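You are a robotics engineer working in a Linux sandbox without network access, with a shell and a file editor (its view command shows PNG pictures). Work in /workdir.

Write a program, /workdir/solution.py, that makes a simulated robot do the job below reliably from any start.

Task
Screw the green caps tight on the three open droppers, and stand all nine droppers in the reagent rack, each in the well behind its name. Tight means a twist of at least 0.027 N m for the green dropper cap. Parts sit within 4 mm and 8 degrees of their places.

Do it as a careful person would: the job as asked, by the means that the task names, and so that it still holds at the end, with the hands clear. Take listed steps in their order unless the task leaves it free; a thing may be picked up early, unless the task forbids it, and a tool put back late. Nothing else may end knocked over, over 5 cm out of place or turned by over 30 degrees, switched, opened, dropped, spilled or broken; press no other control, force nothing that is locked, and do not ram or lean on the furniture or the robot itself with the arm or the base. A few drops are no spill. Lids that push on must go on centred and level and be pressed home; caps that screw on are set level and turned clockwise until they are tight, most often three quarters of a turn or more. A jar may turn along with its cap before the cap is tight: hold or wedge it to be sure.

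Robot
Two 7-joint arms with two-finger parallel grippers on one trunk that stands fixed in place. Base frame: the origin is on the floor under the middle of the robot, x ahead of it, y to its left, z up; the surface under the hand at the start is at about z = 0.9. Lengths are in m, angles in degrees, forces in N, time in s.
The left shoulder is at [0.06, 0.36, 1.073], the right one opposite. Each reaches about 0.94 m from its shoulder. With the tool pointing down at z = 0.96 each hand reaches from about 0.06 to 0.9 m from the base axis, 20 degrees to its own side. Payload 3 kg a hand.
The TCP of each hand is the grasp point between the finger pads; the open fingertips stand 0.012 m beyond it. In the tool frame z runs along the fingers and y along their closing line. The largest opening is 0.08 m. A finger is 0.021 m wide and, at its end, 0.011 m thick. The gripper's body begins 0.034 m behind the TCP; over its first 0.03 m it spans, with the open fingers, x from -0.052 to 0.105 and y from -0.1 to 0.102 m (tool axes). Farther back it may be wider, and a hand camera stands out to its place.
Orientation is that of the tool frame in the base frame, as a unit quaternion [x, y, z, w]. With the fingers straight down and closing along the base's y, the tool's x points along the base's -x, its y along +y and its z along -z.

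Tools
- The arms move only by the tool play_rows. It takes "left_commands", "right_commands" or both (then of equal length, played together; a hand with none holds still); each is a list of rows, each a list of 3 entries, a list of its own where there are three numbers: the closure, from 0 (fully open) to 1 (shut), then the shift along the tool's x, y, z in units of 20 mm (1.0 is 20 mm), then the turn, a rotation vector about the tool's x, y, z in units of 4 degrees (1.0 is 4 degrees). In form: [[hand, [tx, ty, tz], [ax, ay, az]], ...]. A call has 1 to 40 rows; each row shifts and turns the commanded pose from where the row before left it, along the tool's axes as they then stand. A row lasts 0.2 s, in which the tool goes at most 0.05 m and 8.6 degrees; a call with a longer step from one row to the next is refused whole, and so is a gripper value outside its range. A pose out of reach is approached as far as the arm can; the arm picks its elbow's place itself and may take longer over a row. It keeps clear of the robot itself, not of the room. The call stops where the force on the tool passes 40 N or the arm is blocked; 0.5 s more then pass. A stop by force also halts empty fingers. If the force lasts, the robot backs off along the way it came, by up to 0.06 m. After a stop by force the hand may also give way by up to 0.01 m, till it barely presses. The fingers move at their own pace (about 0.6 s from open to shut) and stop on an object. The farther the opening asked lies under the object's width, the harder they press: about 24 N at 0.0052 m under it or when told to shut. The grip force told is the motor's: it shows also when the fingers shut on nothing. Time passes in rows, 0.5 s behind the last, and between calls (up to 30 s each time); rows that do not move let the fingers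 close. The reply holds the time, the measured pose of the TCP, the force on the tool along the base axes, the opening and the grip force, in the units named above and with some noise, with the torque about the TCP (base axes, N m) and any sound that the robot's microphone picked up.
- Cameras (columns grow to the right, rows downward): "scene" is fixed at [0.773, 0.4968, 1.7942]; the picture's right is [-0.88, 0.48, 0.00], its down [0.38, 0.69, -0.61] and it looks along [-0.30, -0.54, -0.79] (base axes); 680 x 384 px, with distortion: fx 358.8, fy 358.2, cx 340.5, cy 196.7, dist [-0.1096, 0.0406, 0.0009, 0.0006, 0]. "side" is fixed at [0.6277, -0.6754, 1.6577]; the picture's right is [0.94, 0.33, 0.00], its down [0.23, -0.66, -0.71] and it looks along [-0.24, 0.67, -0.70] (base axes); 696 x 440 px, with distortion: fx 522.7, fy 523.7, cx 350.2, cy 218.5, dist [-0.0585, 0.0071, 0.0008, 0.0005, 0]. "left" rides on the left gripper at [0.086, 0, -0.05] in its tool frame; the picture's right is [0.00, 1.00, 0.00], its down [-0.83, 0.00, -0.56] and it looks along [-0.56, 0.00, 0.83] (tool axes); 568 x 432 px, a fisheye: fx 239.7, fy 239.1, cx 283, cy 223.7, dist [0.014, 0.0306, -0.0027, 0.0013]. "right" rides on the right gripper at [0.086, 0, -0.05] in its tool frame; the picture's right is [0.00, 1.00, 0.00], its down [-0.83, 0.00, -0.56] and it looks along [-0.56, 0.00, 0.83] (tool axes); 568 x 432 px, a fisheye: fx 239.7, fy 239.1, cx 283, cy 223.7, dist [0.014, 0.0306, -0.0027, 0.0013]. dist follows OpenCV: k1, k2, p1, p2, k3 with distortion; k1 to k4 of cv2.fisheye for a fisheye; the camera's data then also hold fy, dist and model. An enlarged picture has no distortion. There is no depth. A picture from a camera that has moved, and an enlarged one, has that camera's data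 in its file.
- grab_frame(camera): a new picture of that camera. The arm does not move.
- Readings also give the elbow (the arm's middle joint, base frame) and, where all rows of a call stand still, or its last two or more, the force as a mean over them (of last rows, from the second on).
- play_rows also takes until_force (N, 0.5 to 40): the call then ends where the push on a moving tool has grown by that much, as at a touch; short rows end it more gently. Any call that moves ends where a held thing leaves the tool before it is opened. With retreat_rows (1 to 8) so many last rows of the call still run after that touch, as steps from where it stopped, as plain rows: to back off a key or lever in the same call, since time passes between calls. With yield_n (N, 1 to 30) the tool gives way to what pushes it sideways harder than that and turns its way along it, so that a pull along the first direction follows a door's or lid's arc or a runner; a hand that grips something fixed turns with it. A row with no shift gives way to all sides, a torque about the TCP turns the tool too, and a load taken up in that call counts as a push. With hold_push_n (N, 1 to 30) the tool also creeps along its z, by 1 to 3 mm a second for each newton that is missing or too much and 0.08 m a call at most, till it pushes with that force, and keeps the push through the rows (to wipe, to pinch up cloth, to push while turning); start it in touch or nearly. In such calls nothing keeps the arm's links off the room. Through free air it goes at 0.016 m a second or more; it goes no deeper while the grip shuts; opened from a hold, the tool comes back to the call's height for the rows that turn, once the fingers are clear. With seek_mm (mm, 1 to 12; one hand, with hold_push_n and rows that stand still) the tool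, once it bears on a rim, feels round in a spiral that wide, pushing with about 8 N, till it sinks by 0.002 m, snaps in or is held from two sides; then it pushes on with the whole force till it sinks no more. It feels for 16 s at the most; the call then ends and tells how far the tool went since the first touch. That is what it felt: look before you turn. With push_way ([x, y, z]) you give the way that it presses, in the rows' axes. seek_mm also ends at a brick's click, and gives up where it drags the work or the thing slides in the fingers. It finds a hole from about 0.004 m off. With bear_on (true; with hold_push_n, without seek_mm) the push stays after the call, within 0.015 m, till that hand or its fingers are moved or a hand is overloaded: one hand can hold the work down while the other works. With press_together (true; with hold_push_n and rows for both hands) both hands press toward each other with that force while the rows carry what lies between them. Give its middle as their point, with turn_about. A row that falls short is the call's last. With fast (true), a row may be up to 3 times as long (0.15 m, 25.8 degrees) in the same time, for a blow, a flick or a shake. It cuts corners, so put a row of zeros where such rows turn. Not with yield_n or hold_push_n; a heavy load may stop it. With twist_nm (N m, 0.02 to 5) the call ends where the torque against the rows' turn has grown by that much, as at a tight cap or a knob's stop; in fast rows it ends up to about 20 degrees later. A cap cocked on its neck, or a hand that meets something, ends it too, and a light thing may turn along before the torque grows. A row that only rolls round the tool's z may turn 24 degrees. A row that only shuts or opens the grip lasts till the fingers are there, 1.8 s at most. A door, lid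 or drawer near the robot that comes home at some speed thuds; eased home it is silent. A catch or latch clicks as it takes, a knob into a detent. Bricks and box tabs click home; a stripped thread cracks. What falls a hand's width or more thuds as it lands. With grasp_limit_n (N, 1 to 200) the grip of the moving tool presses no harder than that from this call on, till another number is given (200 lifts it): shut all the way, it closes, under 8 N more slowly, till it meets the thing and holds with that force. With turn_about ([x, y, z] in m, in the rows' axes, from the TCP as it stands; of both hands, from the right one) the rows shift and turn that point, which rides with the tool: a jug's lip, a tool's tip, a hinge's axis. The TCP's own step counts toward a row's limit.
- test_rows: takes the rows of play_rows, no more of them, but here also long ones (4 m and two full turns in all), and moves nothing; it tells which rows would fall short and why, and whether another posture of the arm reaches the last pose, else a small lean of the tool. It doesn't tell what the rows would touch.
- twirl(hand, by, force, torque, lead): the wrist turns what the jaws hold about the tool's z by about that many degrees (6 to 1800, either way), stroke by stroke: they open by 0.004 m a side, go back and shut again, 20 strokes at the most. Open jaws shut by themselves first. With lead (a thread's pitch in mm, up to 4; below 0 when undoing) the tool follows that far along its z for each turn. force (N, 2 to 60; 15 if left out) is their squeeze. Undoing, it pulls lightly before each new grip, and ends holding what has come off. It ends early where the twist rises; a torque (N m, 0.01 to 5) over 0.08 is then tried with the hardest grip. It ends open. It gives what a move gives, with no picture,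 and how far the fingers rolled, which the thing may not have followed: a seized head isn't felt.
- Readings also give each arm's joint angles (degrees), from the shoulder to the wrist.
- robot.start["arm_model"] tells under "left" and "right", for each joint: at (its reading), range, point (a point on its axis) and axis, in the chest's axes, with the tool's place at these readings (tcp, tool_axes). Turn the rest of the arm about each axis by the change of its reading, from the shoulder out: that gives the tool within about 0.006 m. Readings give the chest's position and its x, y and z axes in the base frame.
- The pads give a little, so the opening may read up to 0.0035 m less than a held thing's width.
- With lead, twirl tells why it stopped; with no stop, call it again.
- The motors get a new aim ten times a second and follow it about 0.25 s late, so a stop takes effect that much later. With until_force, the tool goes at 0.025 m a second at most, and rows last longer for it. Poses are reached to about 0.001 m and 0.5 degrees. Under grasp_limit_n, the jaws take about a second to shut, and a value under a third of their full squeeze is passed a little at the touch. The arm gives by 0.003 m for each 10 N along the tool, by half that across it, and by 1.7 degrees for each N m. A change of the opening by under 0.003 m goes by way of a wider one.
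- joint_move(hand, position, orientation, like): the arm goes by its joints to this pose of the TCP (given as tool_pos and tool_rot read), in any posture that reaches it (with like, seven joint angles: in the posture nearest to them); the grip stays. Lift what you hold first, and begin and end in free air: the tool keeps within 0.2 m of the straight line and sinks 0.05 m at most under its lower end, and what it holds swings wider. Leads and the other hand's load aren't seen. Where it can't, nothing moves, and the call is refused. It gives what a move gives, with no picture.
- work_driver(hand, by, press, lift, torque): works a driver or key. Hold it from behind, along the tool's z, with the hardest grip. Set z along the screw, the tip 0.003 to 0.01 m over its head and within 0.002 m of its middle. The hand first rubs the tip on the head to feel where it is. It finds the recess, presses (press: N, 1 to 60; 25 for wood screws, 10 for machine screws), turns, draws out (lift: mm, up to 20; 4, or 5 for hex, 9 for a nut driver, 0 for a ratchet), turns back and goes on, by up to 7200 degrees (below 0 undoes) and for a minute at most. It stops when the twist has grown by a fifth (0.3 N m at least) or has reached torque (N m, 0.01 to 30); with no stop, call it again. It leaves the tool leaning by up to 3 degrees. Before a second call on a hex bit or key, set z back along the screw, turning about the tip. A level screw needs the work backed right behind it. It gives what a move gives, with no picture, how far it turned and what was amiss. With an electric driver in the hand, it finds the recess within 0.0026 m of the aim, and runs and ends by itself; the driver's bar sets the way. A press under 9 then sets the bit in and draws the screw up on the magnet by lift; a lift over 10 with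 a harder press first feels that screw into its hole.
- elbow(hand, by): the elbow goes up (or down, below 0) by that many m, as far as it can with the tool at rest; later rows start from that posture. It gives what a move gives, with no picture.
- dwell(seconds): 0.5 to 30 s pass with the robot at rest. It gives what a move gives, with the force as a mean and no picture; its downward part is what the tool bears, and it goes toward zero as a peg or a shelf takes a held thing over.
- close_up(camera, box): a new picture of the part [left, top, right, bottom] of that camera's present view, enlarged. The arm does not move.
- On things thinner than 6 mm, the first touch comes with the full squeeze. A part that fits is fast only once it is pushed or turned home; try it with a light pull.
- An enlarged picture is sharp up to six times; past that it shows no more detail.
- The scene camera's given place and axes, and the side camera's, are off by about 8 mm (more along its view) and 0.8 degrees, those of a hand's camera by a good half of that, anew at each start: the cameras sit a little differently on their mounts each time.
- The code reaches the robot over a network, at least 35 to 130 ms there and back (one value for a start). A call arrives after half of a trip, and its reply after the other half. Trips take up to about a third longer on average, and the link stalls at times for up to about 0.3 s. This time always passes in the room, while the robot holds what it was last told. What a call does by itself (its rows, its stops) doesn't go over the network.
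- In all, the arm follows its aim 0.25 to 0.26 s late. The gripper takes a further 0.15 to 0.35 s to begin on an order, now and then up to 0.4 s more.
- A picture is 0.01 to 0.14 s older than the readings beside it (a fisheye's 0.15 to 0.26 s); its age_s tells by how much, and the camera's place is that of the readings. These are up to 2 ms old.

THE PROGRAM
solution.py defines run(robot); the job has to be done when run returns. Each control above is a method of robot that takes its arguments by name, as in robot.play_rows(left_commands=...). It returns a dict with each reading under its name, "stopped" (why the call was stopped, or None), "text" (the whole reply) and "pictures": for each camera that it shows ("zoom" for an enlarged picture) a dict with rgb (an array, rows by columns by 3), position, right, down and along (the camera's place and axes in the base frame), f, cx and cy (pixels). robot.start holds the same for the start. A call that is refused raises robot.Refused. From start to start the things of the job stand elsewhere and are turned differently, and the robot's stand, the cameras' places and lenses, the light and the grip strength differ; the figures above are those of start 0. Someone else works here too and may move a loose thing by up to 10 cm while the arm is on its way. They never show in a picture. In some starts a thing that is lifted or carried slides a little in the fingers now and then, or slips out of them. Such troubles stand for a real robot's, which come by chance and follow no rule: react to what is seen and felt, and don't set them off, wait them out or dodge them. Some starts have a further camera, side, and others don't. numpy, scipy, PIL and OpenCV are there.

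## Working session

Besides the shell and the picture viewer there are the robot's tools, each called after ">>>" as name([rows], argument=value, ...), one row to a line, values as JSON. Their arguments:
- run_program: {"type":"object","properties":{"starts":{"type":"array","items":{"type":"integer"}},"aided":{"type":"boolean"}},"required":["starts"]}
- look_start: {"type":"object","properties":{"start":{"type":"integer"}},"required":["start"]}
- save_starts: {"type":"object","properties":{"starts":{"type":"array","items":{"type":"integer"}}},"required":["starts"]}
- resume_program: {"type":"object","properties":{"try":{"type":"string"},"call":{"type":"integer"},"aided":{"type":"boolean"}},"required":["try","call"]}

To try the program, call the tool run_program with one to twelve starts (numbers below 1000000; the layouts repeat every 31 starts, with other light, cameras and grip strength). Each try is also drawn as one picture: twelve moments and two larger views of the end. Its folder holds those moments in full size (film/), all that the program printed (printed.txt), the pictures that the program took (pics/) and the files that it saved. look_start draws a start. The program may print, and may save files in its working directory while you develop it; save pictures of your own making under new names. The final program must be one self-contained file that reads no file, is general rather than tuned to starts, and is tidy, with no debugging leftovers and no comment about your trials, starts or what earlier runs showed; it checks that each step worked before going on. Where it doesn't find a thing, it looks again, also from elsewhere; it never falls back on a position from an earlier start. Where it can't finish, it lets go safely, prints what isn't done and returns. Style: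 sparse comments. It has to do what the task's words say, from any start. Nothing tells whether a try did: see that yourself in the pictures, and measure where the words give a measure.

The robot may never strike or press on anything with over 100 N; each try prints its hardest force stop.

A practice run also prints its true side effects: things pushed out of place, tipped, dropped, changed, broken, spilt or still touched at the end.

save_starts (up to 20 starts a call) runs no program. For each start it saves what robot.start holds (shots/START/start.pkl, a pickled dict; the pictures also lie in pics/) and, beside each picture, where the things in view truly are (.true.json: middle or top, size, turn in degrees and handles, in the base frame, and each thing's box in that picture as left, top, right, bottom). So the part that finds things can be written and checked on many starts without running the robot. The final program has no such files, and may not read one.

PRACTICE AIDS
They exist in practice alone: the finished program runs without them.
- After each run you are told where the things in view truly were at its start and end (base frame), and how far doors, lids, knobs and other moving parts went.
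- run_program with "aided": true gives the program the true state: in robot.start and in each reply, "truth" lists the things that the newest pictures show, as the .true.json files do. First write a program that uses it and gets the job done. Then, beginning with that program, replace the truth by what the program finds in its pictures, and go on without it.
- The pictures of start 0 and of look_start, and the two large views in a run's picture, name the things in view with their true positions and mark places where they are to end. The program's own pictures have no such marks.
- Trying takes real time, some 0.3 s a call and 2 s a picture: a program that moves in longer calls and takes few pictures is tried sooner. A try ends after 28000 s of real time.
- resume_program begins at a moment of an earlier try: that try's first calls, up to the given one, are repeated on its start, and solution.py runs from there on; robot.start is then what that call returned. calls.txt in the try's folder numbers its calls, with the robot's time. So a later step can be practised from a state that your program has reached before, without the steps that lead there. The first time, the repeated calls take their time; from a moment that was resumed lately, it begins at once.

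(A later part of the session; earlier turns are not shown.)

```bash
cd /workdir; cat src/p7* src/p8*
```

```text
def disc(radius):
    return cv2.getStructuringElement(cv2.MORPH_ELLIPSE, (2 * round(radius / CELL) + 1,) * 2)


def shortfall(ceiling, points):
    """How far the points have to rise to be above the ceiling."""
    return (ceiling[cell_of(points)] - points[:, 2]).max()


class Room:
    """What stands where, and where a hand fits in between."""
    # Margins and their merits. The clutter looks larger than it is, so a margin below zero may still do.
    MARGINS = ((-0.016, -0.09), (-0.012, -0.08), (-0.008, -0.07), (-0.004, -0.06),
               (0.002, -0.025), (0.004, -0.005), (0.006, 0.004), (0.008, 0.008), (0.012, 0.012))

    def __init__(self, survey, rack, things):
        self.rack, self.things, self.daring = rack, things, 0
        self.clutter = np.where(rack.covers(CELLS, 0.025), TABLE, survey.heights())
        self.clear = ~large(~survey.ground & (distance_to(survey.taken) > 0.03), 0.0004) & (self.clutter == TABLE)
        self.edge = CELLS[np.argmax(self.clear.mean(1) > 0.4), 0, 0]
        self.bare = distance_to(~self.clear | survey.paper)

    def heights(self, without, shrink=0.0):
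        heights = cv2.erode(self.clutter, disc(shrink))
        for thing in self.things:
            if thing not in without:
                covered = thing.distance(CELLS) < thing.radius + 0.001
                heights[covered] = np.maximum(heights[covered], thing.rims()[:, 2].max())
        return heights

    def ceiling(self, heights, margin):
        """The level above which a point keeps the margin from all things and is clear of the counter and the rack."""
        ground = np.where(self.rack.covers(CELLS, margin), Rack.TOP, TABLE) + 0.001
        heights = cv2.dilate(heights, disc(margin))
        return np.where(heights > TABLE, np.maximum(heights + margin, ground), ground)

    def sky(self, without):
        """The ceiling for fast moves. Clear things are often taller than they look."""
        heights = np.maximum(self.heights(without), np.where(self.clutter > 0.94, 0.996, TABLE))
        return np.maximum(self.ceiling(heights, 0.018), np.where(self.rack.covers(CELLS, 0.02), Rack.TOP, TABLE) + 0.018)

    def gauge(self, without):
        """A function that rates the margin which a hand keeps in coming down to a pose; -inf if it can't get there."""
        heights, sky = self.heights(without), self.sky(without)
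        margins, merits = zip(*self.MARGINS[max(4 - self.daring, 0):])
        ceilings = [self.ceiling(heights if margin > 0 else self.heights(without, -margin), max(margin, 0.002))
                    for margin in margins]

        def merit(arm, point, yaw, pitch, opening):
            if arm.slack(point, yaw, pitch) > 0.004:
                points = arm.bulk(point, attitude(yaw, pitch), opening)
                cells = cell_of(points)
                kept = sum((ceiling[cells] < points[:, 2]).all() for ceiling in ceilings)
                if kept and arm.slack(point + max(shortfall(sky, points), 0.04) * UP, yaw, pitch) > 0:
                    return merits[kept - 1]
            return -np.inf
        return merit

    def gaps(self, without):
        """How far each place is from the next obstacle."""
        return distance_to((self.heights(without) > 0.92) | self.rack.covers(CELLS, 0))

    def space(self, without):
        """The same for a turning hand, which sweeps a wide circle higher up."""
        return np.minimum(self.gaps(without), distance_to(self.heights(without) > 1.0) - 0.075)


# Where the left hand looks from (x, y, yaw, pitch); the right one's poses are mirrored.
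LOOKOUTS = [((0.44, 0.08, 0, 0), (0.44, 0.36, 0, 0)), ((0.46, 0.38, 10, 0), (0.44, 0.08, 0, 0)),
            ((0.64, 0.42, 30, 0), (0.62, 0.08, 70, 10)), ((0.62, 0.08, 70, 0), (0.62, 0.38, 60, 0)),
            ((0.68, 0.08, -10, 0), (0.68, 0.36, -10, 0)), ((0.68, 0.36, -90, 0), (0.68, 0.08, -90, 0)),
            ((0.76, 0.32, -170, -10), (0.74, 0.06, -170, -15)), ((0.74, 0.06, -170, -15), (0.76, 0.32, -170, -10)),
            ((0.54, 0.18, -140, 0), (0.54, 0.28, -140, 0))]
LOOKOUT_HEIGHT, TRAVEL_HEIGHT = 1.17, 1.003
YAWS, PITCHES = np.arange(-180, 180, 7.5), (0, -10, -20, -30, -40, -50, 10, 18, 25)
WORKPLACE = np.array([0.46, 0.14])
EMPTY, SLIDE, STROKE = 0.003, 0.02, 0.04
Pose = collections.namedtuple('Pose', 'arm yaw pitch height skew merit', defaults=(0.0, 0.0))


def best(poses):
    return max((pose for pose in poses if pose.merit > -np.inf), key=lambda pose: pose.merit, default=None)


def resting_pitch(kind, axis, height):
    """The pitch at which a thing held at that height is put down, and its tilt then. `axis` is in the tool's axes."""
    upright = np.degrees(np.arctan2(-axis[0], -axis[2]))
    for turn in (0, 90, -90, 180, -180) if kind == 'cap' or height > 0.038 else (90, -90):
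        low, high, play = (-70, 45, 8) if kind != 'cap' and not turn else (-50, 30, 25)
        pitch = np.clip(upright + turn, low, high)
        if abs(upright + turn - pitch) <= play:
            break
    return pitch, abs(turn) + abs(upright + turn - pitch)


class Hold:
    """How a thing sits in the fingers, in the tool's axes."""

    def __init__(self, arm, thing):
        self.arm, self.thing = arm, thing
        self.base, self.rims = ((points - arm.position) @ arm.axes for points in (thing.base, thing.rims()))
        self.axis, self.side = thing.axis @ arm.axes, thing.side - arm.yaw
        self.pitch, self.tilt = resting_pitch(thing.kind, self.axis, -self.base @ self.axis)
        self.opening = arm.width + 0.0128

    def now(self):
        """The thing, brought up to date with the hand's pose."""
        arm, thing = self.arm, self.thing
        if arm.width < EMPTY:
            raise Trouble(f'the {thing} has left the fingers')
        thing.base, thing.axis, thing.side = arm.position + arm.axes @ self.base, arm.axes @ self.axis, self.side + arm.yaw
        return thing

    def pose(self, place, yaw):
        """The tool's pose that rests the thing on the place."""
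        axes = attitude(yaw, self.pitch)
        lowest = (np.vstack([self.rims, [(0.0105, 0, 0.012), (-0.0105, 0, 0.012)]]) @ axes[2]).min()
        foot = self.base + (self.tilt > 45) * self.thing.height / 2 * self.axis
        return place - at(axes @ foot, lowest), yaw, self.pitch


class Hands:
    """Looking, picking up and putting down."""

    def __init__(self, robot):
        self.link = Link(robot)
        self.arms = self.link.arms
        self.room = self.active = self.hold = None
        self.calibrated, self.failed = False, []

    def look_around(self, variant):
        """Pictures from all over the counter; each variant takes them from somewhat other places."""
        views, tools = {arm: [] for arm in self.arms}, {arm: [] for arm in self.arms}
        shift, turn = (0.025 * heading(137 * variant) - [0.015, 0], 10 * np.sin(2 * variant)) if variant else (0, 0)
        self.park()
        for arm in self.arms:
            self.rise(arm, LOOKOUT_HEIGHT)
        for pair in LOOKOUTS:
            self.link.move({arm: arm.within_reach(at(np.add((x, y), shift) * [1, arm.side], LOOKOUT_HEIGHT),
                                                  (yaw + turn) * arm.side, pitch)
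                            for arm, (x, y, yaw, pitch) in zip(self.arms, pair)})
            for arm in self.arms:
                views[arm].append(arm.view())
                tools[arm].append((arm.position, arm.axes))
        self.link.move({arm: arm.parking for arm in self.arms})
        for arm in self.arms:
            arm.unwind()
            if not self.calibrated:
                arm.mount = calibrate(views[arm], tools[arm])
        self.calibrated = True
        return Survey([view for arm in self.arms for view in views[arm]])

    def sky(self):
        return self.room.sky([self.hold.thing] if self.hold else [])

    def clear_height(self, arm, sky, position, axes):
        """The lowest level of the TCP at which the hand and its load are above the sky."""
        points = arm.bulk(position, axes, arm.width)
        if self.hold:
            points = np.vstack([points, position + self.hold.rims @ axes.T - 0.6 * SLIDE * UP])
        return position[2] + shortfall(sky, points)

    def rise(self, arm, z):
        if arm.position[2] < z - 0.003:
            self.link.move({arm: arm.within_reach(at(arm.position, z), arm.yaw, arm.pitch)}, step=0.03)

    def withdraw(self, arm):
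        self.rise(arm, self.clear_height(arm, self.sky(), arm.position, arm.axes))

    def park(self):
        if self.active:
            self.hover(self.active, *self.active.parking)
            self.active.unwind()
            self.active = None

    def hover(self, arm, point, yaw, pitch=0.0):
        """Brings the hand to the point, or as low over it as is safe."""
        if self.active is not arm:
            self.park()
            self.active = arm
        self.withdraw(arm)
        sky = self.sky()
        low = max(self.clear_height(arm, sky, point, attitude(yaw, pitch)), point[2])
        if length(point[:2] - arm.position[:2]) > 0.03:
            sky = np.maximum(sky, TRAVEL_HEIGHT)
        way = max(self.clear_height(arm, sky, *pose) for pose in arm.path(point, yaw, pitch, np.linspace(0, 1, 40)))
        self.rise(arm, way)
        for z in (way, low) if way > low + 0.005 else (max(way, low),):
            self.link.move({arm: arm.within_reach(at(point, z), yaw, pitch)}, step=0.04 if self.hold else 0.06)

    def descend(self, arm, point, yaw, pitch, tolerance=0.001):
        """Goes straight down to a pose through what should be free air."""
        if arm.position[2] > point[2] + 0.003:
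            arm.settle(at(point, arm.position[2]), yaw, pitch)
            if arm.lower(point[2]):
                raise Trouble(f'the {arm.hand} hand was stopped on its way down')
        arm.settle(point, yaw, pitch, tolerance)

    def inspect(self, arm, thing, earlier=()):
        """Finds a thing again, from close by."""
        view, before = arm.zoom(thing.middle, thing.height / 2 + 0.016), thing.middle
        thing.locate([*earlier, view], 0.01 if thing.plumb else 0.005)
        print('DBG inspect', thing, ((thing.middle - before) * 1000).round(1), round(thing.score, 2), round(thing.coloured(view), 2))
        if length(thing.middle - before) > 0.007 or thing.score < 0.27 or (thing.kind != 'open' and thing.coloured(view) < 0.6):
            raise Trouble(f'the {thing} is no longer there')
        return view

    def inspect_held(self):
        """Finds whether the held thing has slid or tilted in the fingers, unless it is seen end on."""
        arm, thing = self.hold.arm, self.hold.now()
        if abs(unit(arm.eye().eye - arm.position) @ thing.axis) > 0.9:
            return
        views = [arm.zoom(thing.middle, thing.height / 2 + 0.018)]
        shape = thing.shape + [('foot', 0.0125, 0.0008)] * (thing.kind != 'cap')
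        base, _, score = fit(views, shape, thing.base, thing.axis, [SLIDE * thing.axis])
        print('DBG held', thing, 'slide', round((base - thing.base) @ thing.axis * 1000, 1), round(score, 2), round(arm.width, 4))
        if length(base - thing.base) > 0.0027:
            thing.base = base
        if thing.kind != 'cap':
            base, axis, tilted = fit(views, shape, thing.base, thing.axis, [0.003 * thing.axis], [0.3 * arm.axes[:, 1]],
                                     (arm.position - thing.base) @ thing.axis)
            print('DBG   tilt', round(np.degrees(length(axis - thing.axis)), 1), round(tilted, 2))
            if length(axis - thing.axis) > 0.044 and tilted > 1.15 * score:
                thing.base, thing.axis = base, axis
        self.hold = Hold(arm, thing)

    def effort(self, arm, point, yaw):
        return 0.0005 * (arm is not self.active) + 4e-6 * abs(arm.roll(point, yaw) - arm.roll(arm.position, arm.yaw))

    def grasp_for(self, thing, without=(), arms=None, pitches=PITCHES):
        """The best way to take the thing; one that doesn't stand is taken so that it can be turned upright, if possible."""
        room, gaps = self.room.gauge([thing, *without]), self.room.gaps([thing, *without])
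        failed = [pose for point, pose in self.failed if length(point - thing.middle) < 0.01]
        pitches = pitches if thing.standing else range(-50, 31, 5 + 5 * thing.plumb)
        poses = []
        for height, skew in thing.grips():
            point, opening = thing.grip(height), thing.opening(height, skew)
            turned = point + Rotation.from_euler('z', skew, degrees=True).apply(thing.spine() - point)
            if gaps[cell_of(turned)].min() < min(gaps[cell_of(thing.spine())].min(), thing.radius) - 0.001:
                continue
            yaws = YAWS if thing.plumb else bearing(thing.axis) + skew + np.array([0, 180])
            for arm, yaw, pitch in itertools.product(arms or self.arms, yaws, pitches):
                tries = sum(arm is old.arm and abs(wrap(yaw - old.yaw)) + 2 * abs(pitch - old.pitch) < 35 for old in failed)
                cost = self.effort(arm, point, yaw) + 0.015 * tries
                if thing.standing:
                    cost += 0.7 * (height - thing.grip_height) + 0.0001 * abs(pitch) + 0.002 * bool(pitch)
                else:
                    resting, tilt = resting_pitch(thing.kind, thing.axis @ attitude(yaw - skew, pitch), height)
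                    cost += 0.0003 * tilt + 0.00005 * abs(resting) + 0.0002 * abs(skew)
                    cost += 0.1 * abs(height - (0.03 if tilt > 45 else thing.grip_height))
                poses.append(Pose(arm, yaw, pitch, height, skew, room(arm, point, yaw, pitch, opening) - cost))
        return best(poses)

    def grasp(self, thing, pose):
        arm, yaw, pitch, height, skew, _ = pose
        print('DBG grasp', thing, arm.hand, *np.round(pose[1:], 3), thing.axis.round(2), np.round(arm.read('joint angles'))[[0, 2]])
        self.failed.append((thing.middle, pose))
        self.hover(arm, thing.grip(height) + 0.035 * UP, yaw, pitch)
        arm.open_to(thing.opening(height, skew))
        self.inspect(arm, thing)
        if not thing.plumb:
            yaw += wrap(2 * (bearing(thing.axis) + skew - yaw)) / 2
        point = thing.grip(height)
        for z in (thing.rims()[:, 2].max() + 0.017, point[2]):
            self.descend(arm, at(point, z), yaw, pitch, 0.0015)
        if skew:
            arm.close_slowly()
        arm.open_to(0)
        print('DBG   width', round(arm.width, 4), ((arm.position - point) @ arm.axes * 1000).round(1))
        if not 0.016 < arm.width < 2 * thing.radius + 0.002:
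            raise Trouble(f'the fingers did not get hold of the {thing}')
        self.failed.pop()
        # The closing fingers have centred it and set it square.
        closing, point = arm.axes[:, 1], thing.point(height)
        thing.axis = unit(thing.axis - closing * (thing.axis @ closing))
        thing.base = point + closing * ((arm.position - point) @ closing) - height * thing.axis
        self.hold = Hold(arm, thing)

    def rolling_way(self, thing):
        """The direction in which a lying thing gains the most room by rolling, if it gains any."""
        gaps, across = self.room.gaps([thing]), unit(np.cross(thing.axis, UP))
        ways = [0 * across, across, -across]
        return ways[np.argmax([np.mean(gaps[cell_of(thing.spine() + 0.015 * way)] ** 0.5) for way in ways])]

    @staticmethod
    def stroke_start(thing, way, height, yaw, pitch):
        """Where the TCP is when the shut fingers come to bear on a lying thing, behind its crest."""
        tips = np.array([(0.0105, 0, 0.012), (-0.0105, 0, 0.012)]) @ attitude(yaw, pitch).T
        return thing.point(height) + thing.radius * UP - 0.006 * way - (tips[np.argmin(tips[:, 2])] if pitch else tips.mean(0))

    def stroke_for(self, thing, without=()):
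        """The best way to roll a lying thing off what it lies against."""
        way, room, poses = self.rolling_way(thing), self.room.gauge([thing, *without]), []
        if thing.level and way.any():
            height = min(0.025, thing.height / 2)
            for arm, yaw, pitch in itertools.product(self.arms, bearing(way) + np.arange(0, 360, 15), (0, -15, -25)):
                point = self.stroke_start(thing, way, height, yaw, pitch)
                merit = min(room(arm, point + share * STROKE * way, yaw, pitch, 0) for share in (0, 0.5, 1))
                poses.append(Pose(arm, yaw, pitch, height, 0, merit - self.effort(arm, point, yaw) - 0.0005 * abs(pitch)))
        return best(poses)

    def stroke(self, thing, pose):
        arm, yaw, pitch, height, _, _ = pose
        way = self.rolling_way(thing)
        print('DBG stroke', thing, arm.hand, *np.round(pose[1:], 3), thing.axis.round(2), way.round(2))
        self.hover(arm, self.stroke_start(thing, way, height, yaw, pitch) + 0.03 * UP, yaw, pitch)
        arm.open_to(thing.opening(height, 0))
        self.inspect(arm, thing)
        arm.open_to(0)
        point = self.stroke_start(thing, way, height, yaw, pitch)
        self.descend(arm, point + 0.005 * UP, yaw, pitch)
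        if not arm.lower(point[2] - 0.006, 0.001, 2.5):
            raise Trouble(f'the fingers did not meet the {thing}')
        print('DBG   touch', ((arm.position - point) * 1000).round(1), arm.read('wrist_force'))
        arm.shift(STROKE * way, 0.008)
        print('DBG   after', ((arm.position - point) * 1000).round(1), arm.read('wrist_force'))

    def release(self):
        arm, thing, opening = self.hold.arm, self.hold.now(), self.hold.opening
        self.hold = None
        # The arm gives under its push; that is taken back first, so that the fingers don't drop.
        push = arm.read('wrist_force')[2]
        if push > 6:
            arm.shift(0.0003 * (push - 3) * UP)
        arm.open_to(opening)
        if thing.standing:
            thing.base, thing.axis = at(thing.middle, TABLE), UP

    def prospect(self, room, place, yaw):
        """The merit of the grasp that would stand the held thing up, once it has been laid down there."""
        thing, way = self.hold.thing, bearing(attitude(yaw, self.hold.pitch) @ self.hold.axis)
        point = place + at((thing.grip_height - thing.height / 2) * heading(way), 0.0185)
        return max(-0.1, *(min(room(arm, point, way + turn + miss, pitch, self.hold.opening) for miss in (-8, 8))
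                           for arm in self.arms for turn, pitch in ((0, -50), (180, 30))))

    def placing(self, places, roll, without=()):
        """The best place and yaw for putting the held thing down; earlier places and this roll are preferred."""
        hold, arm = self.hold, self.hold.arm
        room, options = self.room.gauge([hold.thing, *without]), []
        for (rank, place), yaw in itertools.product(enumerate(places), YAWS):
            pose = hold.pose(place + 0.002 * UP, yaw)
            merit = room(arm, *pose, hold.opening) + 0.1 * min(arm.slack(*pose), 0.04)
            if merit > -np.inf:
                merit += self.prospect(room, place, yaw) if hold.tilt > 45 else 0
                options.append((0.004 * rank + 2e-5 * abs(wrap(yaw - arm.yaw_for(place, roll))) - merit, place, pose))
        for cost, place, pose in sorted(options, key=lambda option: option[0])[:40]:
            if abs(hold.pitch) < 31 or arm.reaches(*pose):
                print('DBG placing', hold.thing, place.round(3), pose[1], round(hold.pitch), round(hold.tilt), round(-cost, 3))
                return place, pose[1]
        raise Trouble(f'there is no room to put the {hold.thing} down')

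    def bring(self, place, yaw):
        """Carries the held thing over the place."""
        self.hover(self.hold.arm, *self.hold.pose(place, yaw))
        self.inspect_held()

    def fit_for_turning(self, thing, gap):
        """Where the thing would stand on the bare counter with room around, and within both hands' full reach."""
        reach = np.max([abs(length(CELLS - arm.shoulder[:2]) - 0.53) for arm in self.arms], 0)
        return (self.room.space([thing]) > gap) & (self.room.bare > gap - 0.032) & (reach < 0.255 - gap)

    def free_places(self):
        """Places for putting the held thing down, the best first; one that may roll or tip is given more room."""
        thing, places = self.hold.thing, []
        wanted = 0.075 if self.hold.tilt < 1 and abs(self.hold.pitch) < 31 else 0.13
        costs = (length(CELLS - WORKPLACE) + 5 * np.maximum(wanted - self.room.space([thing]), 0)
                 + 5 * np.maximum(self.room.edge + 0.07 + wanted - CELLS[..., 0], 0))
        costs[~self.fit_for_turning(thing, 0.058)] = np.inf
        while costs.min() < np.inf and len(places) < 12:
            places.append(at(CELLS[tuple(summit(-costs))], TABLE))
            costs[length(CELLS - places[-1][:2]) < 0.04] = np.inf
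        return places

    def set_down(self):
        arm, places = self.hold.arm, self.free_places()
        for _ in range(3):
            self.withdraw(arm)
            place, yaw = self.placing(places, arm.roll(arm.position, arm.yaw))
            self.bring(place, yaw)
            point, yaw, pitch = self.hold.pose(place, yaw)
            arm.settle(at(point, arm.position[2]), yaw, pitch)
            touched = arm.lower(point[2] + 0.014) or arm.lower(point[2] - SLIDE, 0.001, 2.5)
            thing = self.hold.now()
            print('DBG set down', touched, thing.base.round(4), thing.axis.round(2), round(yaw), round(self.hold.pitch), round(1000 * (arm.position[2] - point[2]), 1))
            if touched and arm.position[2] < point[2] + SLIDE:
                self.release()
                return
            places = [other for other in places if length(other - place) > 0.06]
        raise Trouble(f'the {thing} does not reach the counter')

    def make_safe(self):
        """Puts down what is still held, and opens the hand."""
        arm = self.active
        if self.hold:
            self.link.call('dwell', seconds=1.0)
            try:
                if self.hold.now().rims()[:, 2].min() > TABLE + 0.003:
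                    self.set_down()
                else:
                    self.release()
            except Trouble as trouble:
                if arm.width > EMPTY:
                    print(trouble)
                    arm.lower(TABLE + 0.015, 0.003)
        self.hold = None
        if arm:
            arm.open_to(min(max(arm.width + 0.01, 0.033), arm.OPENING) if arm.closure > 0.99 else arm.width)
```

```bash
cd /workdir; cat src/p0* src/p6* ; cat dev/t63.py; cat dev/lib.py dev/mk.py dev/drop2.py dev/spy.py
```

```text
"""Caps the three open droppers and stands all nine in the reagent rack."""
import collections
import copy
import functools
import itertools

import cv2
import numpy as np
from scipy import ndimage
from scipy.optimize import least_squares, linear_sum_assignment
from scipy.spatial.transform import Rotation

HANDS = ('left', 'right')
TABLE = 0.9
UP = np.array([0.0, 0.0, 1.0])


class Trouble(Exception):
    """A step did not work out; the robot makes safe and looks again."""


def attitude(yaw, pitch):
    """Tool axes: the camera lies opposite `yaw`, and the fingers lean toward it by `pitch`."""
    return (Rotation.from_euler('ZY', [yaw, -pitch], degrees=True) * Rotation.from_quat([0, 1, 0, 0])).as_matrix()


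@functools.lru_cache(None)
def gripper_points(millimetres):
    """Points that fill the gripper at this opening, in the tool's axes."""
    half = millimetres / 2000
    boxes = [((-0.0105, half, -0.008), (0.0105, half + 0.015, 0.012)),
             ((-0.0105, half, -0.02), (0.0105, half + 0.021, -0.008)),
             ((-0.0105, half, -0.03), (0.0105, half + 0.026, -0.02)),
             ((-0.0105, half, -0.034), (0.0105, half + 0.045, -0.03)),
             ((-0.031, 0, -0.10), (0.031, 0.103, -0.034)), ((-0.053, 0, -0.10), (-0.03, 0.016, -0.045)),
             ((0.074, 0, -0.10), (0.109, 0.022, -0.049)), ((0.03, 0, -0.10), (0.074, 0.022, -0.068)),
             ((-0.044, 0, -0.2), (0.044, 0.044, -0.10))]
    points = np.vstack([np.stack(np.meshgrid(*[np.linspace(a, b, int((b - a) / 0.014) + 2) for a, b in zip(*box)]), -1)
                        .reshape(-1, 3) for box in boxes])
    return np.vstack([points, points * [1, -1, 1]])


def ease(count):
    steps = np.minimum(np.minimum(np.arange(1, count + 1), np.arange(count, 0, -1)) - 0.5, 2)
    return np.cumsum(steps) / steps.sum()


class Arm:
    REACH, FOLD, WRIST, FLANGE, OPENING = 0.706, 0.22, 0.088, 0.207, 0.08
    BALL = 0.062 * unit(lattice((2, 2, 2)))

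    def __init__(self, link, hand):
        self.link, self.hand = link, hand
        self.side = 1 if hand == 'left' else -1
        self.shoulder = np.add(link.reading['chest position'], link.robot.start['arm_model'][hand]['point'][0])
        self.mount = np.zeros(9)
        self.closure = 0.0
        self.parking = np.array([0.36, 0.56 * self.side, 1.24]), 0.0, 0.0

    def read(self, name):
        return self.link.reading[f'{self.hand}_{name}']

    @property
    def position(self):
        return np.array(self.read('tool_pos'), float)

    @property
    def axes(self):
        return Rotation.from_quat(self.read('tool_rot')).as_matrix()

    @property
    def yaw(self):
        return bearing(self.axes[:, 1]) - 90

    @property
    def pitch(self):
        return np.degrees(np.arctan2(self.axes[:2, 2] @ heading(self.yaw), -self.axes[2, 2]))

    @property
    def width(self):
        return self.read('gripper_width')

    def roll(self, position, yaw):
        """The wrist's turn, counted through the range that it has."""
        middle = -45 * self.side
        return middle + wrap(yaw - bearing(position[:2] - self.shoulder[:2]) - middle)

    def yaw_for(self, position, roll):
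        return bearing(position[:2] - self.shoulder[:2]) + roll

    def wrist(self, position, axes):
        back = (self.shoulder - position) @ axes
        return position + axes @ at(self.WRIST * unit(back[:2]), -self.FLANGE)

    def bulk(self, position, axes, opening):
        """Points that fill the hand and the wrist."""
        return np.vstack([position + gripper_points(round(1000 * opening)) @ axes.T, self.wrist(position, axes) + self.BALL])

    def slack(self, position, yaw, pitch=0.0):
        """By how many metres the pose is within reach."""
        axes = attitude(yaw, pitch)
        span = length(self.wrist(position, axes) - self.shoulder)
        turns = (bearing((self.shoulder - position) @ axes), self.roll(position, yaw))
        return min(self.REACH - span, span - self.FOLD, *((150 - abs(wrap(turn + 45 * self.side))) * 0.001 for turn in turns))

    def within_reach(self, position, yaw, pitch):
        """The pose, drawn toward the shoulder by as much as it is too far."""
        excess = max(length(self.wrist(position, attitude(yaw, pitch)) - self.shoulder) - self.REACH, 0)
        return position + 1.1 * excess * unit(at(self.shoulder - position, 0)), yaw, pitch

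    def path(self, position, yaw, pitch, shares):
        start, here = self.position, (self.roll(self.position, self.yaw), self.pitch)
        there = (self.roll(position, yaw), pitch)
        for share in shares:
            point = start + share * (position - start)
            roll, lean = np.add(here, share * np.subtract(there, here))
            yield point, attitude(self.yaw_for(point, roll), lean)

    def reaches(self, position, yaw, pitch):
        """Asks the robot whether the joints allow coming down to the pose."""
        poses = [*self.path(position + 0.1 * UP, yaw, pitch, np.arange(1, 31) / 30), (position, attitude(yaw, pitch))]
        reply = self.link.call('test_rows', **{self.hand + '_commands': self.rows(poses)})
        print('DBG reaches', position.round(3), yaw, round(pitch), reply['text'][:230].replace('\n', ' '))
        return 'would fall short' not in reply['text']

    def rows_needed(self, position, yaw, pitch, step, turn):
        swing = abs(self.roll(position, yaw) - self.roll(self.position, self.yaw))
        swing += abs(wrap(self.yaw_for(position, 0) - self.yaw_for(self.position, 0)))
        return max(length(position - self.position) / step, np.hypot(swing, pitch - self.pitch) / turn)

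    def rows(self, poses):
        rows, point, axes = [], self.position, self.axes
        for next_point, next_axes in poses:
            turn = Rotation.from_matrix(axes.T @ next_axes).as_rotvec(degrees=True)
            rows.append(self.row((next_point - point) @ axes, turn))
            point, axes = next_point, next_axes
        return rows

    def row(self, shift=(0, 0, 0), turn=(0, 0, 0)):
        return [self.closure, [float(v) / 0.02 for v in shift], [float(v) / 4 for v in turn]]

    def play(self, rows, **options):
        return self.link.call('play_rows', **{self.hand + '_commands': rows}, **options)

    def shift(self, offset, step=0.02, **options):
        """A straight move that keeps the tool's axes; tells why it was stopped, if it was."""
        count = int(np.clip(np.ceil(length(offset) / step), 1, 39))
        return self.play([self.row(np.asarray(offset) @ self.axes / count)] * count + [self.row()], **options)['stopped']

    def settle(self, position, yaw, pitch, tolerance=0.001):
        """Trims the pose till it is as asked."""
        for _ in range(6):
            miss = length(position - self.position)
            lean = np.degrees(Rotation.from_matrix(self.axes.T @ attitude(self.yaw, pitch)).magnitude())
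            skew = np.hypot(wrap(yaw - self.yaw), lean)
            if miss < tolerance and skew < 1.0:
                return
            count = int(max(miss / 0.01, skew / 5)) + 1
            rows = self.rows(self.path(position, yaw, pitch, np.arange(1, count + 1) / count))
            if self.play(rows + [self.row()] * 2)['stopped']:
                break
        print('DBG settle', tolerance, (position - self.position).round(4), round(skew, 2))
        if length(position - self.position) > tolerance + 0.002 or skew > 4:
            raise Trouble(f'the {self.hand} hand does not reach its place')

    def lower(self, z, step=0.005, force=3.0):
        """Goes straight down to z; tells whether it met something on the way."""
        return self.position[2] > z and bool(self.shift(UP * (z - self.position[2]), step, until_force=force))

    def unwind(self):
        """Round trips wind the shoulder's joints toward their limits; this turns them back, in the parking pose."""
        if max(abs(self.read('joint angles')[joint]) for joint in (0, 2)) > 45:
            self.link.call('joint_move', hand=self.hand, position=self.parking[0].tolist(), orientation=[0, 1, 0, 0],
                           like=[0, -38, 0, 127, 0, 90, 0])

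    def open_to(self, width):
        self.closure = float(np.clip(1 - width / self.OPENING, 0, 1))
        self.play([self.row()])

    def close_slowly(self):
        rows = []
        for width in np.arange(self.width - 0.004, 0.02, -0.004):
            self.closure = float(1 - width / self.OPENING)
            rows.append(self.row())
        self.play(rows + [self.row()])

    def view(self):
        return View(self.link.call('grab_frame', camera=self.hand)['pictures'][self.hand], self.mount)

    def eye(self):
        """Where the camera points now, without taking a picture."""
        picture = dict(self.link.robot.start['pictures'][self.hand])
        start = self.link.robot.start
        turn = self.axes @ Rotation.from_quat(start[self.hand + '_tool_rot']).as_matrix().T
        picture['position'] = self.position + turn @ np.subtract(picture['position'], start[self.hand + '_tool_pos'])
        picture.update({name: turn @ picture[name] for name in ('right', 'down', 'along')})
        return View(picture, self.mount)

    def zoom(self, point, radius):
        """An enlarged picture of a ball round the point."""
        eye = self.eye()
        half = max(eye.focal[0] * radius / length(point - eye.eye), 36)
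        size = np.array(eye.rgb.shape[1::-1])
        middle = np.clip(eye.project(point), half, size - half)
        box = [int(v) for v in (*(middle - half), *(middle + half))]
        return View(self.link.call('close_up', camera=self.hand, box=box)['pictures']['zoom'], self.mount)


class Link:
    """The robot's controls and its latest readings."""

    def __init__(self, robot):
        self.robot, self.reading = robot, robot.start
        self.arms = [Arm(self, hand) for hand in HANDS]

    def call(self, name, **arguments):
        try:
            reply = getattr(self.robot, name)(**arguments)
        except self.robot.Refused as refusal:
            raise Trouble(f'{name} was refused: {refusal}') from None
        if 'left_tool_pos' in reply:
            self.reading = reply
        return reply

    def move(self, goals, step=0.06, turn=15.0):
        """Free moves of one or both arms, {arm: (position, yaw, pitch)}."""
        count = int(np.ceil(max(arm.rows_needed(*goal, step, turn) for arm, goal in goals.items()))) + 2
        rows = {arm.hand + '_commands': arm.rows(arm.path(*goal, ease(count))) + [arm.row()] * 2
                for arm, goal in goals.items()}
        for first in range(0, count, 38):
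            last = first + (40 if first + 38 >= count else 38)
            reply = self.call('play_rows', fast=True, **{name: part[first:last] for name, part in rows.items()})
            if reply['stopped']:
                raise Trouble(f'a move was stopped: {reply["stopped"]}')
import sys; sys.path.insert(0,'/workdir/dev')
from lib import *
S=load(); P=print; S.print=lambda *a:None
job=fakejob(S); S.Arm.reaches=lambda *a:True
def put(arm,pos,yaw,pitch,w):
    r=dict(job.link.reading); r[arm.hand+'_tool_pos']=pos; r[arm.hand+'_tool_rot']=S.Rotation.from_matrix(S.attitude(yaw,pitch)).as_quat(); r[arm.hand+'_gripper_width']=w; job.link.reading=r
for st,ks in ((112,(1,2,5,6)),(110,(1,3)),(107,(1,2)),(106,(6,))):
    R=pickle.load(open(f'/workdir/tmp/rooms028_{st}.pkl','rb'))
    for k in ks:
        c,room=R[k]; job.room=room; room.daring=4*(st==106)
        t=next(t for t in room.things if t.kind=='cap' and not t.standing); base,axis=t.base,t.axis
        for f in range(1 if t.plumb else 2):
            t.base,t.axis=base,axis
            if f: t.flip()
            out=[]
            for n in range(4):
                p=job.grasp_for(t)
                if not p: out.append('none'); break
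                yaw=p.yaw-p.skew; put(p.arm,t.grip(p.height),yaw,p.pitch,0.02); job.hold=h=S.Hold(p.arm,t)
                t0=time.process_time(); pl,y=job.placing(job.free_places(),p.arm.roll(p.arm.position,p.arm.yaw))
                out.append(f'{p.arm.hand[0]} {p.pitch}>{h.pitch:.0f} tilt {h.tilt:.0f} at {pl[:2].round(2)} yaw {y:.0f} ({time.process_time()-t0:.1f}s)')
                if h.tilt<45: break
                t.axis=S.unit(S.at(S.attitude(y,h.pitch)@h.axis,0)); t.base=pl+0.0106*S.UP-0.0135*t.axis
            P(st,c,f,' ; '.join(out))
for st,c,H,p,M,base,axis in pickle.load(open('/workdir/tmp/ends.pkl','rb')):
    t=S.Thing('cap','green',base,axis); S.print=lambda *a:P('H' if H else 'C',a[1],end=' '); t.hollow(S.View(p,M))
import glob, json, os, sys, pickle, time
import numpy as np, cv2
from PIL import Image
def build(parts=None):
    files = sorted(glob.glob('/workdir/src/p*.py'))
    if parts: files = [f for f in files if os.path.basename(f)[:2] in parts]
    return ''.join(open(f).read() for f in files)
def load(parts=None):
    import types
    m = types.ModuleType('sol'); sys.modules['sol'] = m
    src = build(parts); open('/workdir/tmp/_sol.py', 'w').write(src)
    exec(compile(src, '/workdir/tmp/_sol.py', 'exec'), m.__dict__)
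    return m
def pic(path):
    d = json.load(open(path.replace('.png', '.json')))
    d['rgb'] = np.array(Image.open(path).convert('RGB'))
    return d
def save(name, rgb, scale=1):
    rgb = np.clip(rgb, 0, 255).astype(np.uint8)
    if scale != 1: rgb = cv2.resize(rgb, None, fx=scale, fy=scale, interpolation=cv2.INTER_NEAREST if scale >= 2 else cv2.INTER_AREA)
    Image.fromarray(rgb).save(name)
def survey(S, st):
    run = '011' if st in (1, 3, 12, 15) else '012'
    M = pickle.load(open('/workdir/tmp/mounts.pkl', 'rb'))
    V = [S.View(pic(f), M[st, h]) for h in S.HANDS for f in sorted(glob.glob(f'/workdir/runs/{run}_start{st}/pics/*_{h}.png'))[1:]]
    T = json.load(open(f'/workdir/runs/{run}_start{st}/truth.json'))
    return V, T
SETS = (0, 1, 3, 5, 9, 12, 15, 18, 22, 27)
SETS14 = (2,4,6,7,8,10,11,13,14,16,17)
def survey14(S, st):
    d = f'/workdir/runs/014_start{st}'
    M = pickle.load(open(d + '/mount.pkl', 'rb'))
    V = [S.View(pic(f), M[h]) for h in S.HANDS for f in sorted(glob.glob(f'{d}/pics/*_{h}.png'))[1:10]]
    return V, json.load(open(d + '/truth.json'))
def anysurvey(S, st):
    return survey14(S, st) if st in SETS14 else survey(S, st)
class FakeLink:
    def __init__(s, S):
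        start = pickle.load(open(sorted(glob.glob('/workdir/shots/*/start.pkl'))[0], 'rb'))
        class R: pass
        s.robot = R(); s.robot.start = start; s.reading = start
        s.arms = [S.Arm(s, h) for h in S.HANDS]
def callpics(d):
    """call number -> picture file"""
    calls = [l.split() for l in open(d + '/calls.txt') if l[0].isdigit()]
    nums = [int(c[0]) for c in calls if c[-1] in ('close_up', 'grab_frame')]
    fs = sorted((f for f in glob.glob(d + '/pics/*.png') if int(os.path.basename(f).split('_')[0]) > 0), key=lambda f: int(os.path.basename(f).split('_')[0]))
    assert len(nums) == len(fs), (len(nums), len(fs))
    return dict(zip(nums, fs))
def runsurveys(S, d):
    """the surveys of a run: list of (views, truth things by the end of that survey)"""
    P = callpics(d); M = pickle.load(open(d + '/mount.pkl', 'rb'))
    T = json.load(open(d + '/truth.json')) if os.path.exists(d + '/truth.json') else []
    out = []
    for l in open(d + '/log.txt'):
        if 'survey begins' in l:
            c0 = int(l.split()[0].split('/')[1])
            cs = [c for c in sorted(P) if c > c0][:18]
            if len(cs) < 18 or any('zoom' in P[c] for c in cs): continue
            V = [S.View(pic(P[c]), M[h]) for h in S.HANDS for c in cs if P[c].endswith(f'_{h}.png')]
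            things = {}
            for c, t, th in T:
                if c0 < c <= cs[-1]:
                    for q in th:
                        if not any(q['name'] == o['name'] and np.linalg.norm(np.subtract(q['centre'], o['centre'])) < 0.003 for o in things.values()): things[len(things)] = q
            out.append((V, list(things.values())))
    return out
def framesurveys(S, d):
    """(first call, loader) for each survey of a run without a log"""
    P = callpics(d); M = pickle.load(open(d + '/mount.pkl', 'rb'))
    cs = [c for c in sorted(P)]; out = []; i = 0
    while i + 18 <= len(cs):
        g = cs[i:i + 18]
        if all('zoom' not in P[c] for c in g) and all(g[k + 1] - g[k] == 1 for k in range(0, 18, 2)) and g[-1] - g[0] < 30:
            out.append((g[0], lambda g=g: [S.View(pic(P[c]), M[h]) for h in S.HANDS for c in g if P[c].endswith(f'_{h}.png')])); i += 18
        else: i += 1
    return out
def fakejob(S):
    start = pickle.load(open(sorted(glob.glob('/workdir/shots/*/start.pkl'))[0], 'rb'))
    class R: pass
    r = R(); r.start = start
    return S.Job(r)
import sys
sys.path.insert(0,'/workdir/dev')
from lib import build
src=build(None)
if sys.argv[1]=='clean':
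    src=''.join(l for l in src.splitlines(True) if 'DBG' not in l)
for f in sys.argv[2:]: src+='\n\n'+open(f).read()
open('/workdir/solution.py','w').write(src)
compile(src,'solution.py','exec')
def _drop(job, place, rng, share=None):
    hold = job.hold; arm = hold.arm
    try: yaw = job.placing([place], arm.roll(arm.position, arm.yaw))[1]
    except Trouble: yaw = arm.yaw
    move = job.link.move
    class Done(Exception): pass
    def cut(goals, **k):
        goal = goals.get(arm)
        if goal is not None and length(goal[0][:2] - arm.position[:2]) > 0.03:
            s = float(np.clip(rng.uniform(-0.7, 1.1), 0.0, 0.98)) if share is None else share
            n = int(np.ceil(arm.rows_needed(*goal, 0.04, 15))) + 2
            rows = arm.rows(arm.path(*goal, ease(n)))[:36]
            for r in rows[max(int(s * len(rows)) - 1, 0):]: r[0] = 1 - (arm.width + 0.008) / 0.08
            arm.play(rows + [[rows[-1][0], [0, 0, 0], [0, 0, 0]]] * 3, fast=True)
            print('DBG INJECTED DROP', hold.thing, round(s, 2))
            raise Done
        return move(goals, **k)
    job.link.move = cut
    try:
        job.hover(arm, *hold.pose(place, yaw))
    except Done: pass
    finally: del job.link.move
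    job.hold = None; job.stale = True
    arm.open_to(0.035)

def _recover(job, label):
    t0, s0 = job.link.reading['time_s'], job.surveys
    def missing(): return job.expected - len(job.racked) - sum(not job.astray(t) for t in job.things)
    def step():
        if not job.tidy_up(job.things): raise Trouble('nothing to be seen or got at')
    job.pursue(step, missing)
    ok = missing() <= 0
    print('RESULT', label, 'ok' if ok else 'FAILED', job.surveys - s0, round(job.link.reading['time_s'] - t0))
    job.results.append(label[0:4] + (str(job.surveys - s0) if ok else 'X'))
    if not ok: job.expected -= missing()

def run(robot):
    rng = np.random.default_rng(int(abs(robot.start['left_tool_pos'][0] * 1e4 + robot.start['right_tool_pos'][1] * 1e6)) + SEED)
    job = Job(robot); job.PATIENCE = 16; job.results = []; job.expected = 12
    job.survey()
    job.rack.names = ['CALCIUM BUFFER', 'CALCIUM DYE', 'EDTA TITRANT', 'DPD BUFFER', 'DPD DYE', 'PHENOL RED', 'THIOSULFATE', 'ALKALINITY DYE', 'ACID TITRANT']
    def name(t):
        t.name = t.name or next(n for n in NAMES if NAMES[n] == t.colour and n not in job.racked and all(o.name != n for o in job.things))
    for kind in PLAN:
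        try:
            base = {'rack': 'capped', 'wall': 'capped', 'wal2': 'capped', 'flip': 'cap'}.get(kind, kind)
            pool = [t for t in job.of_kind(base) if job.grasp_for(t, (), *(([job.rack_arm()], [0]) if base == 'capped' else ()))]
            if not pool: continue
            if kind in ('wall', 'wal2'):
                t = pool[0]; arm = job.rack_arm(); job.grasp(t, job.grasp_for(t, (), [arm], [0]))
                job.hold.pitch = -38; room = job.room.gauge([t])
                opts = [job.hold.pose(at(job.rack.points(np.array([0.066 + 0.0155, y])), TABLE + 0.002), job.rack.angle + s) for y in rng.permutation(np.arange(-0.12, 0.13, 0.01)) for s in (90, -90)]
                pose = next(p for p in opts if room(arm, *p, 0.03) > -0.03 and abs(p[0][1] - job.rack.centre[1]) < 0.1)
                job.hover(arm, *pose); job.descend(arm, *pose); job.hold = None; arm.open_to(0.03); t.axis = at(-heading(pose[1]), 0); t.base = at(t.base, 0.9135); t.tight = True
                print('DBG INJECTED wall', t); job.stale = True
                if kind == 'wal2':
                    for o in [o for o in job.of_kind('capped') if o.colour == 'blue' and job.grasp_for(o, (), [arm], [0])]:
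                        name(o); job.grasp(o, job.grasp_for(o, (), [arm], [0])); job.insert(o)
                _recover(job, kind); continue
            if kind == 'flip':
                def wrong(thing):
                    del job.examine
                    job.examine(thing); thing.flip(); print('DBG INJECTED flip')
                job.examine = wrong
            if kind == 'rack': pool = [t for t in pool if t.colour == 'blue'] or pool
            t = pool[rng.integers(min(len(pool), 3))]
            if kind in ('capped', 'rack'):
                name(t); job.grasp(t, job.grasp_for(t, (), [job.rack_arm()], [0]))
                if kind == 'rack':
                    job.insert(t); continue
                _drop(job, job.rack.well(t.name), rng)
            else:
                job.grasp(t, job.grasp_for(t))
                _drop(job, at(WORKPLACE if t.base[0] > 0.55 else (0.68, 0.15), TABLE + 0.097 * (kind == 'cap')), rng)
        except Trouble as e:
            print('setup', e); job.stale = True; job.make_safe()
        _recover(job, kind)
    job.park()
    print(*job.results)
SEED = 1
PLAN = ['cap', 'cap', 'flip']
import json, pickle, time, builtins
_run = run
_log = open('log.txt', 'w', buffering=1)
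_now = [0.0, 0]
def print(*a):
    builtins.print(f'{_now[0]:.0f}/{_now[1]}', *a, file=_log)
    if not str(a[0]).startswith('DBG'): _said.append(f'{_now[0]:.0f} ' + ' '.join(map(str, a))[:110])
_said = []
def run(robot):
    seen = []
    call = Link.call
    def spy(self, name, **a):
        _now[1] += 1
        r = call(self, name, **a)
        _now[0] = self.reading['time_s']
        if r.get('truth'): seen.append((_now[1], _now[0], r['truth']))
        if 'heard' in r.get('text', ''): print('DBG', [l for l in r['text'].splitlines() if 'heard' in l], self.arms[0].position.round(3), self.arms[1].position.round(3))
        if r.get('stopped') and 'left the tool' in r['stopped']: print('DBG left', a.get('until_force'), self.arms[0].position.round(3), self.arms[1].position.round(3))
        return r
    Link.call = spy
    survey = Job.survey
    def logged(self):
        print('DBG survey begins', self.surveys)
        try: survey(self)
        finally: pickle.dump({a.hand: a.mount for a in self.arms}, open('mount.pkl', 'wb'))
        print('DBG survey', list(self.racked), [f'{t} {t.score:.2f}' + (' T' if t.tight and t.colour == 'green' else '') + ('' if t.standing else f' {t.axis.round(2)}') for t in self.things])
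    Job.survey = logged
    t0 = time.time()
    try: _run(robot)
    finally:
        json.dump(seen, open('truth.json', 'w'))
        builtins.print('\n'.join(_said[-1:]), '| real', round(time.time() - t0), 'cpu', round(time.process_time()))
```

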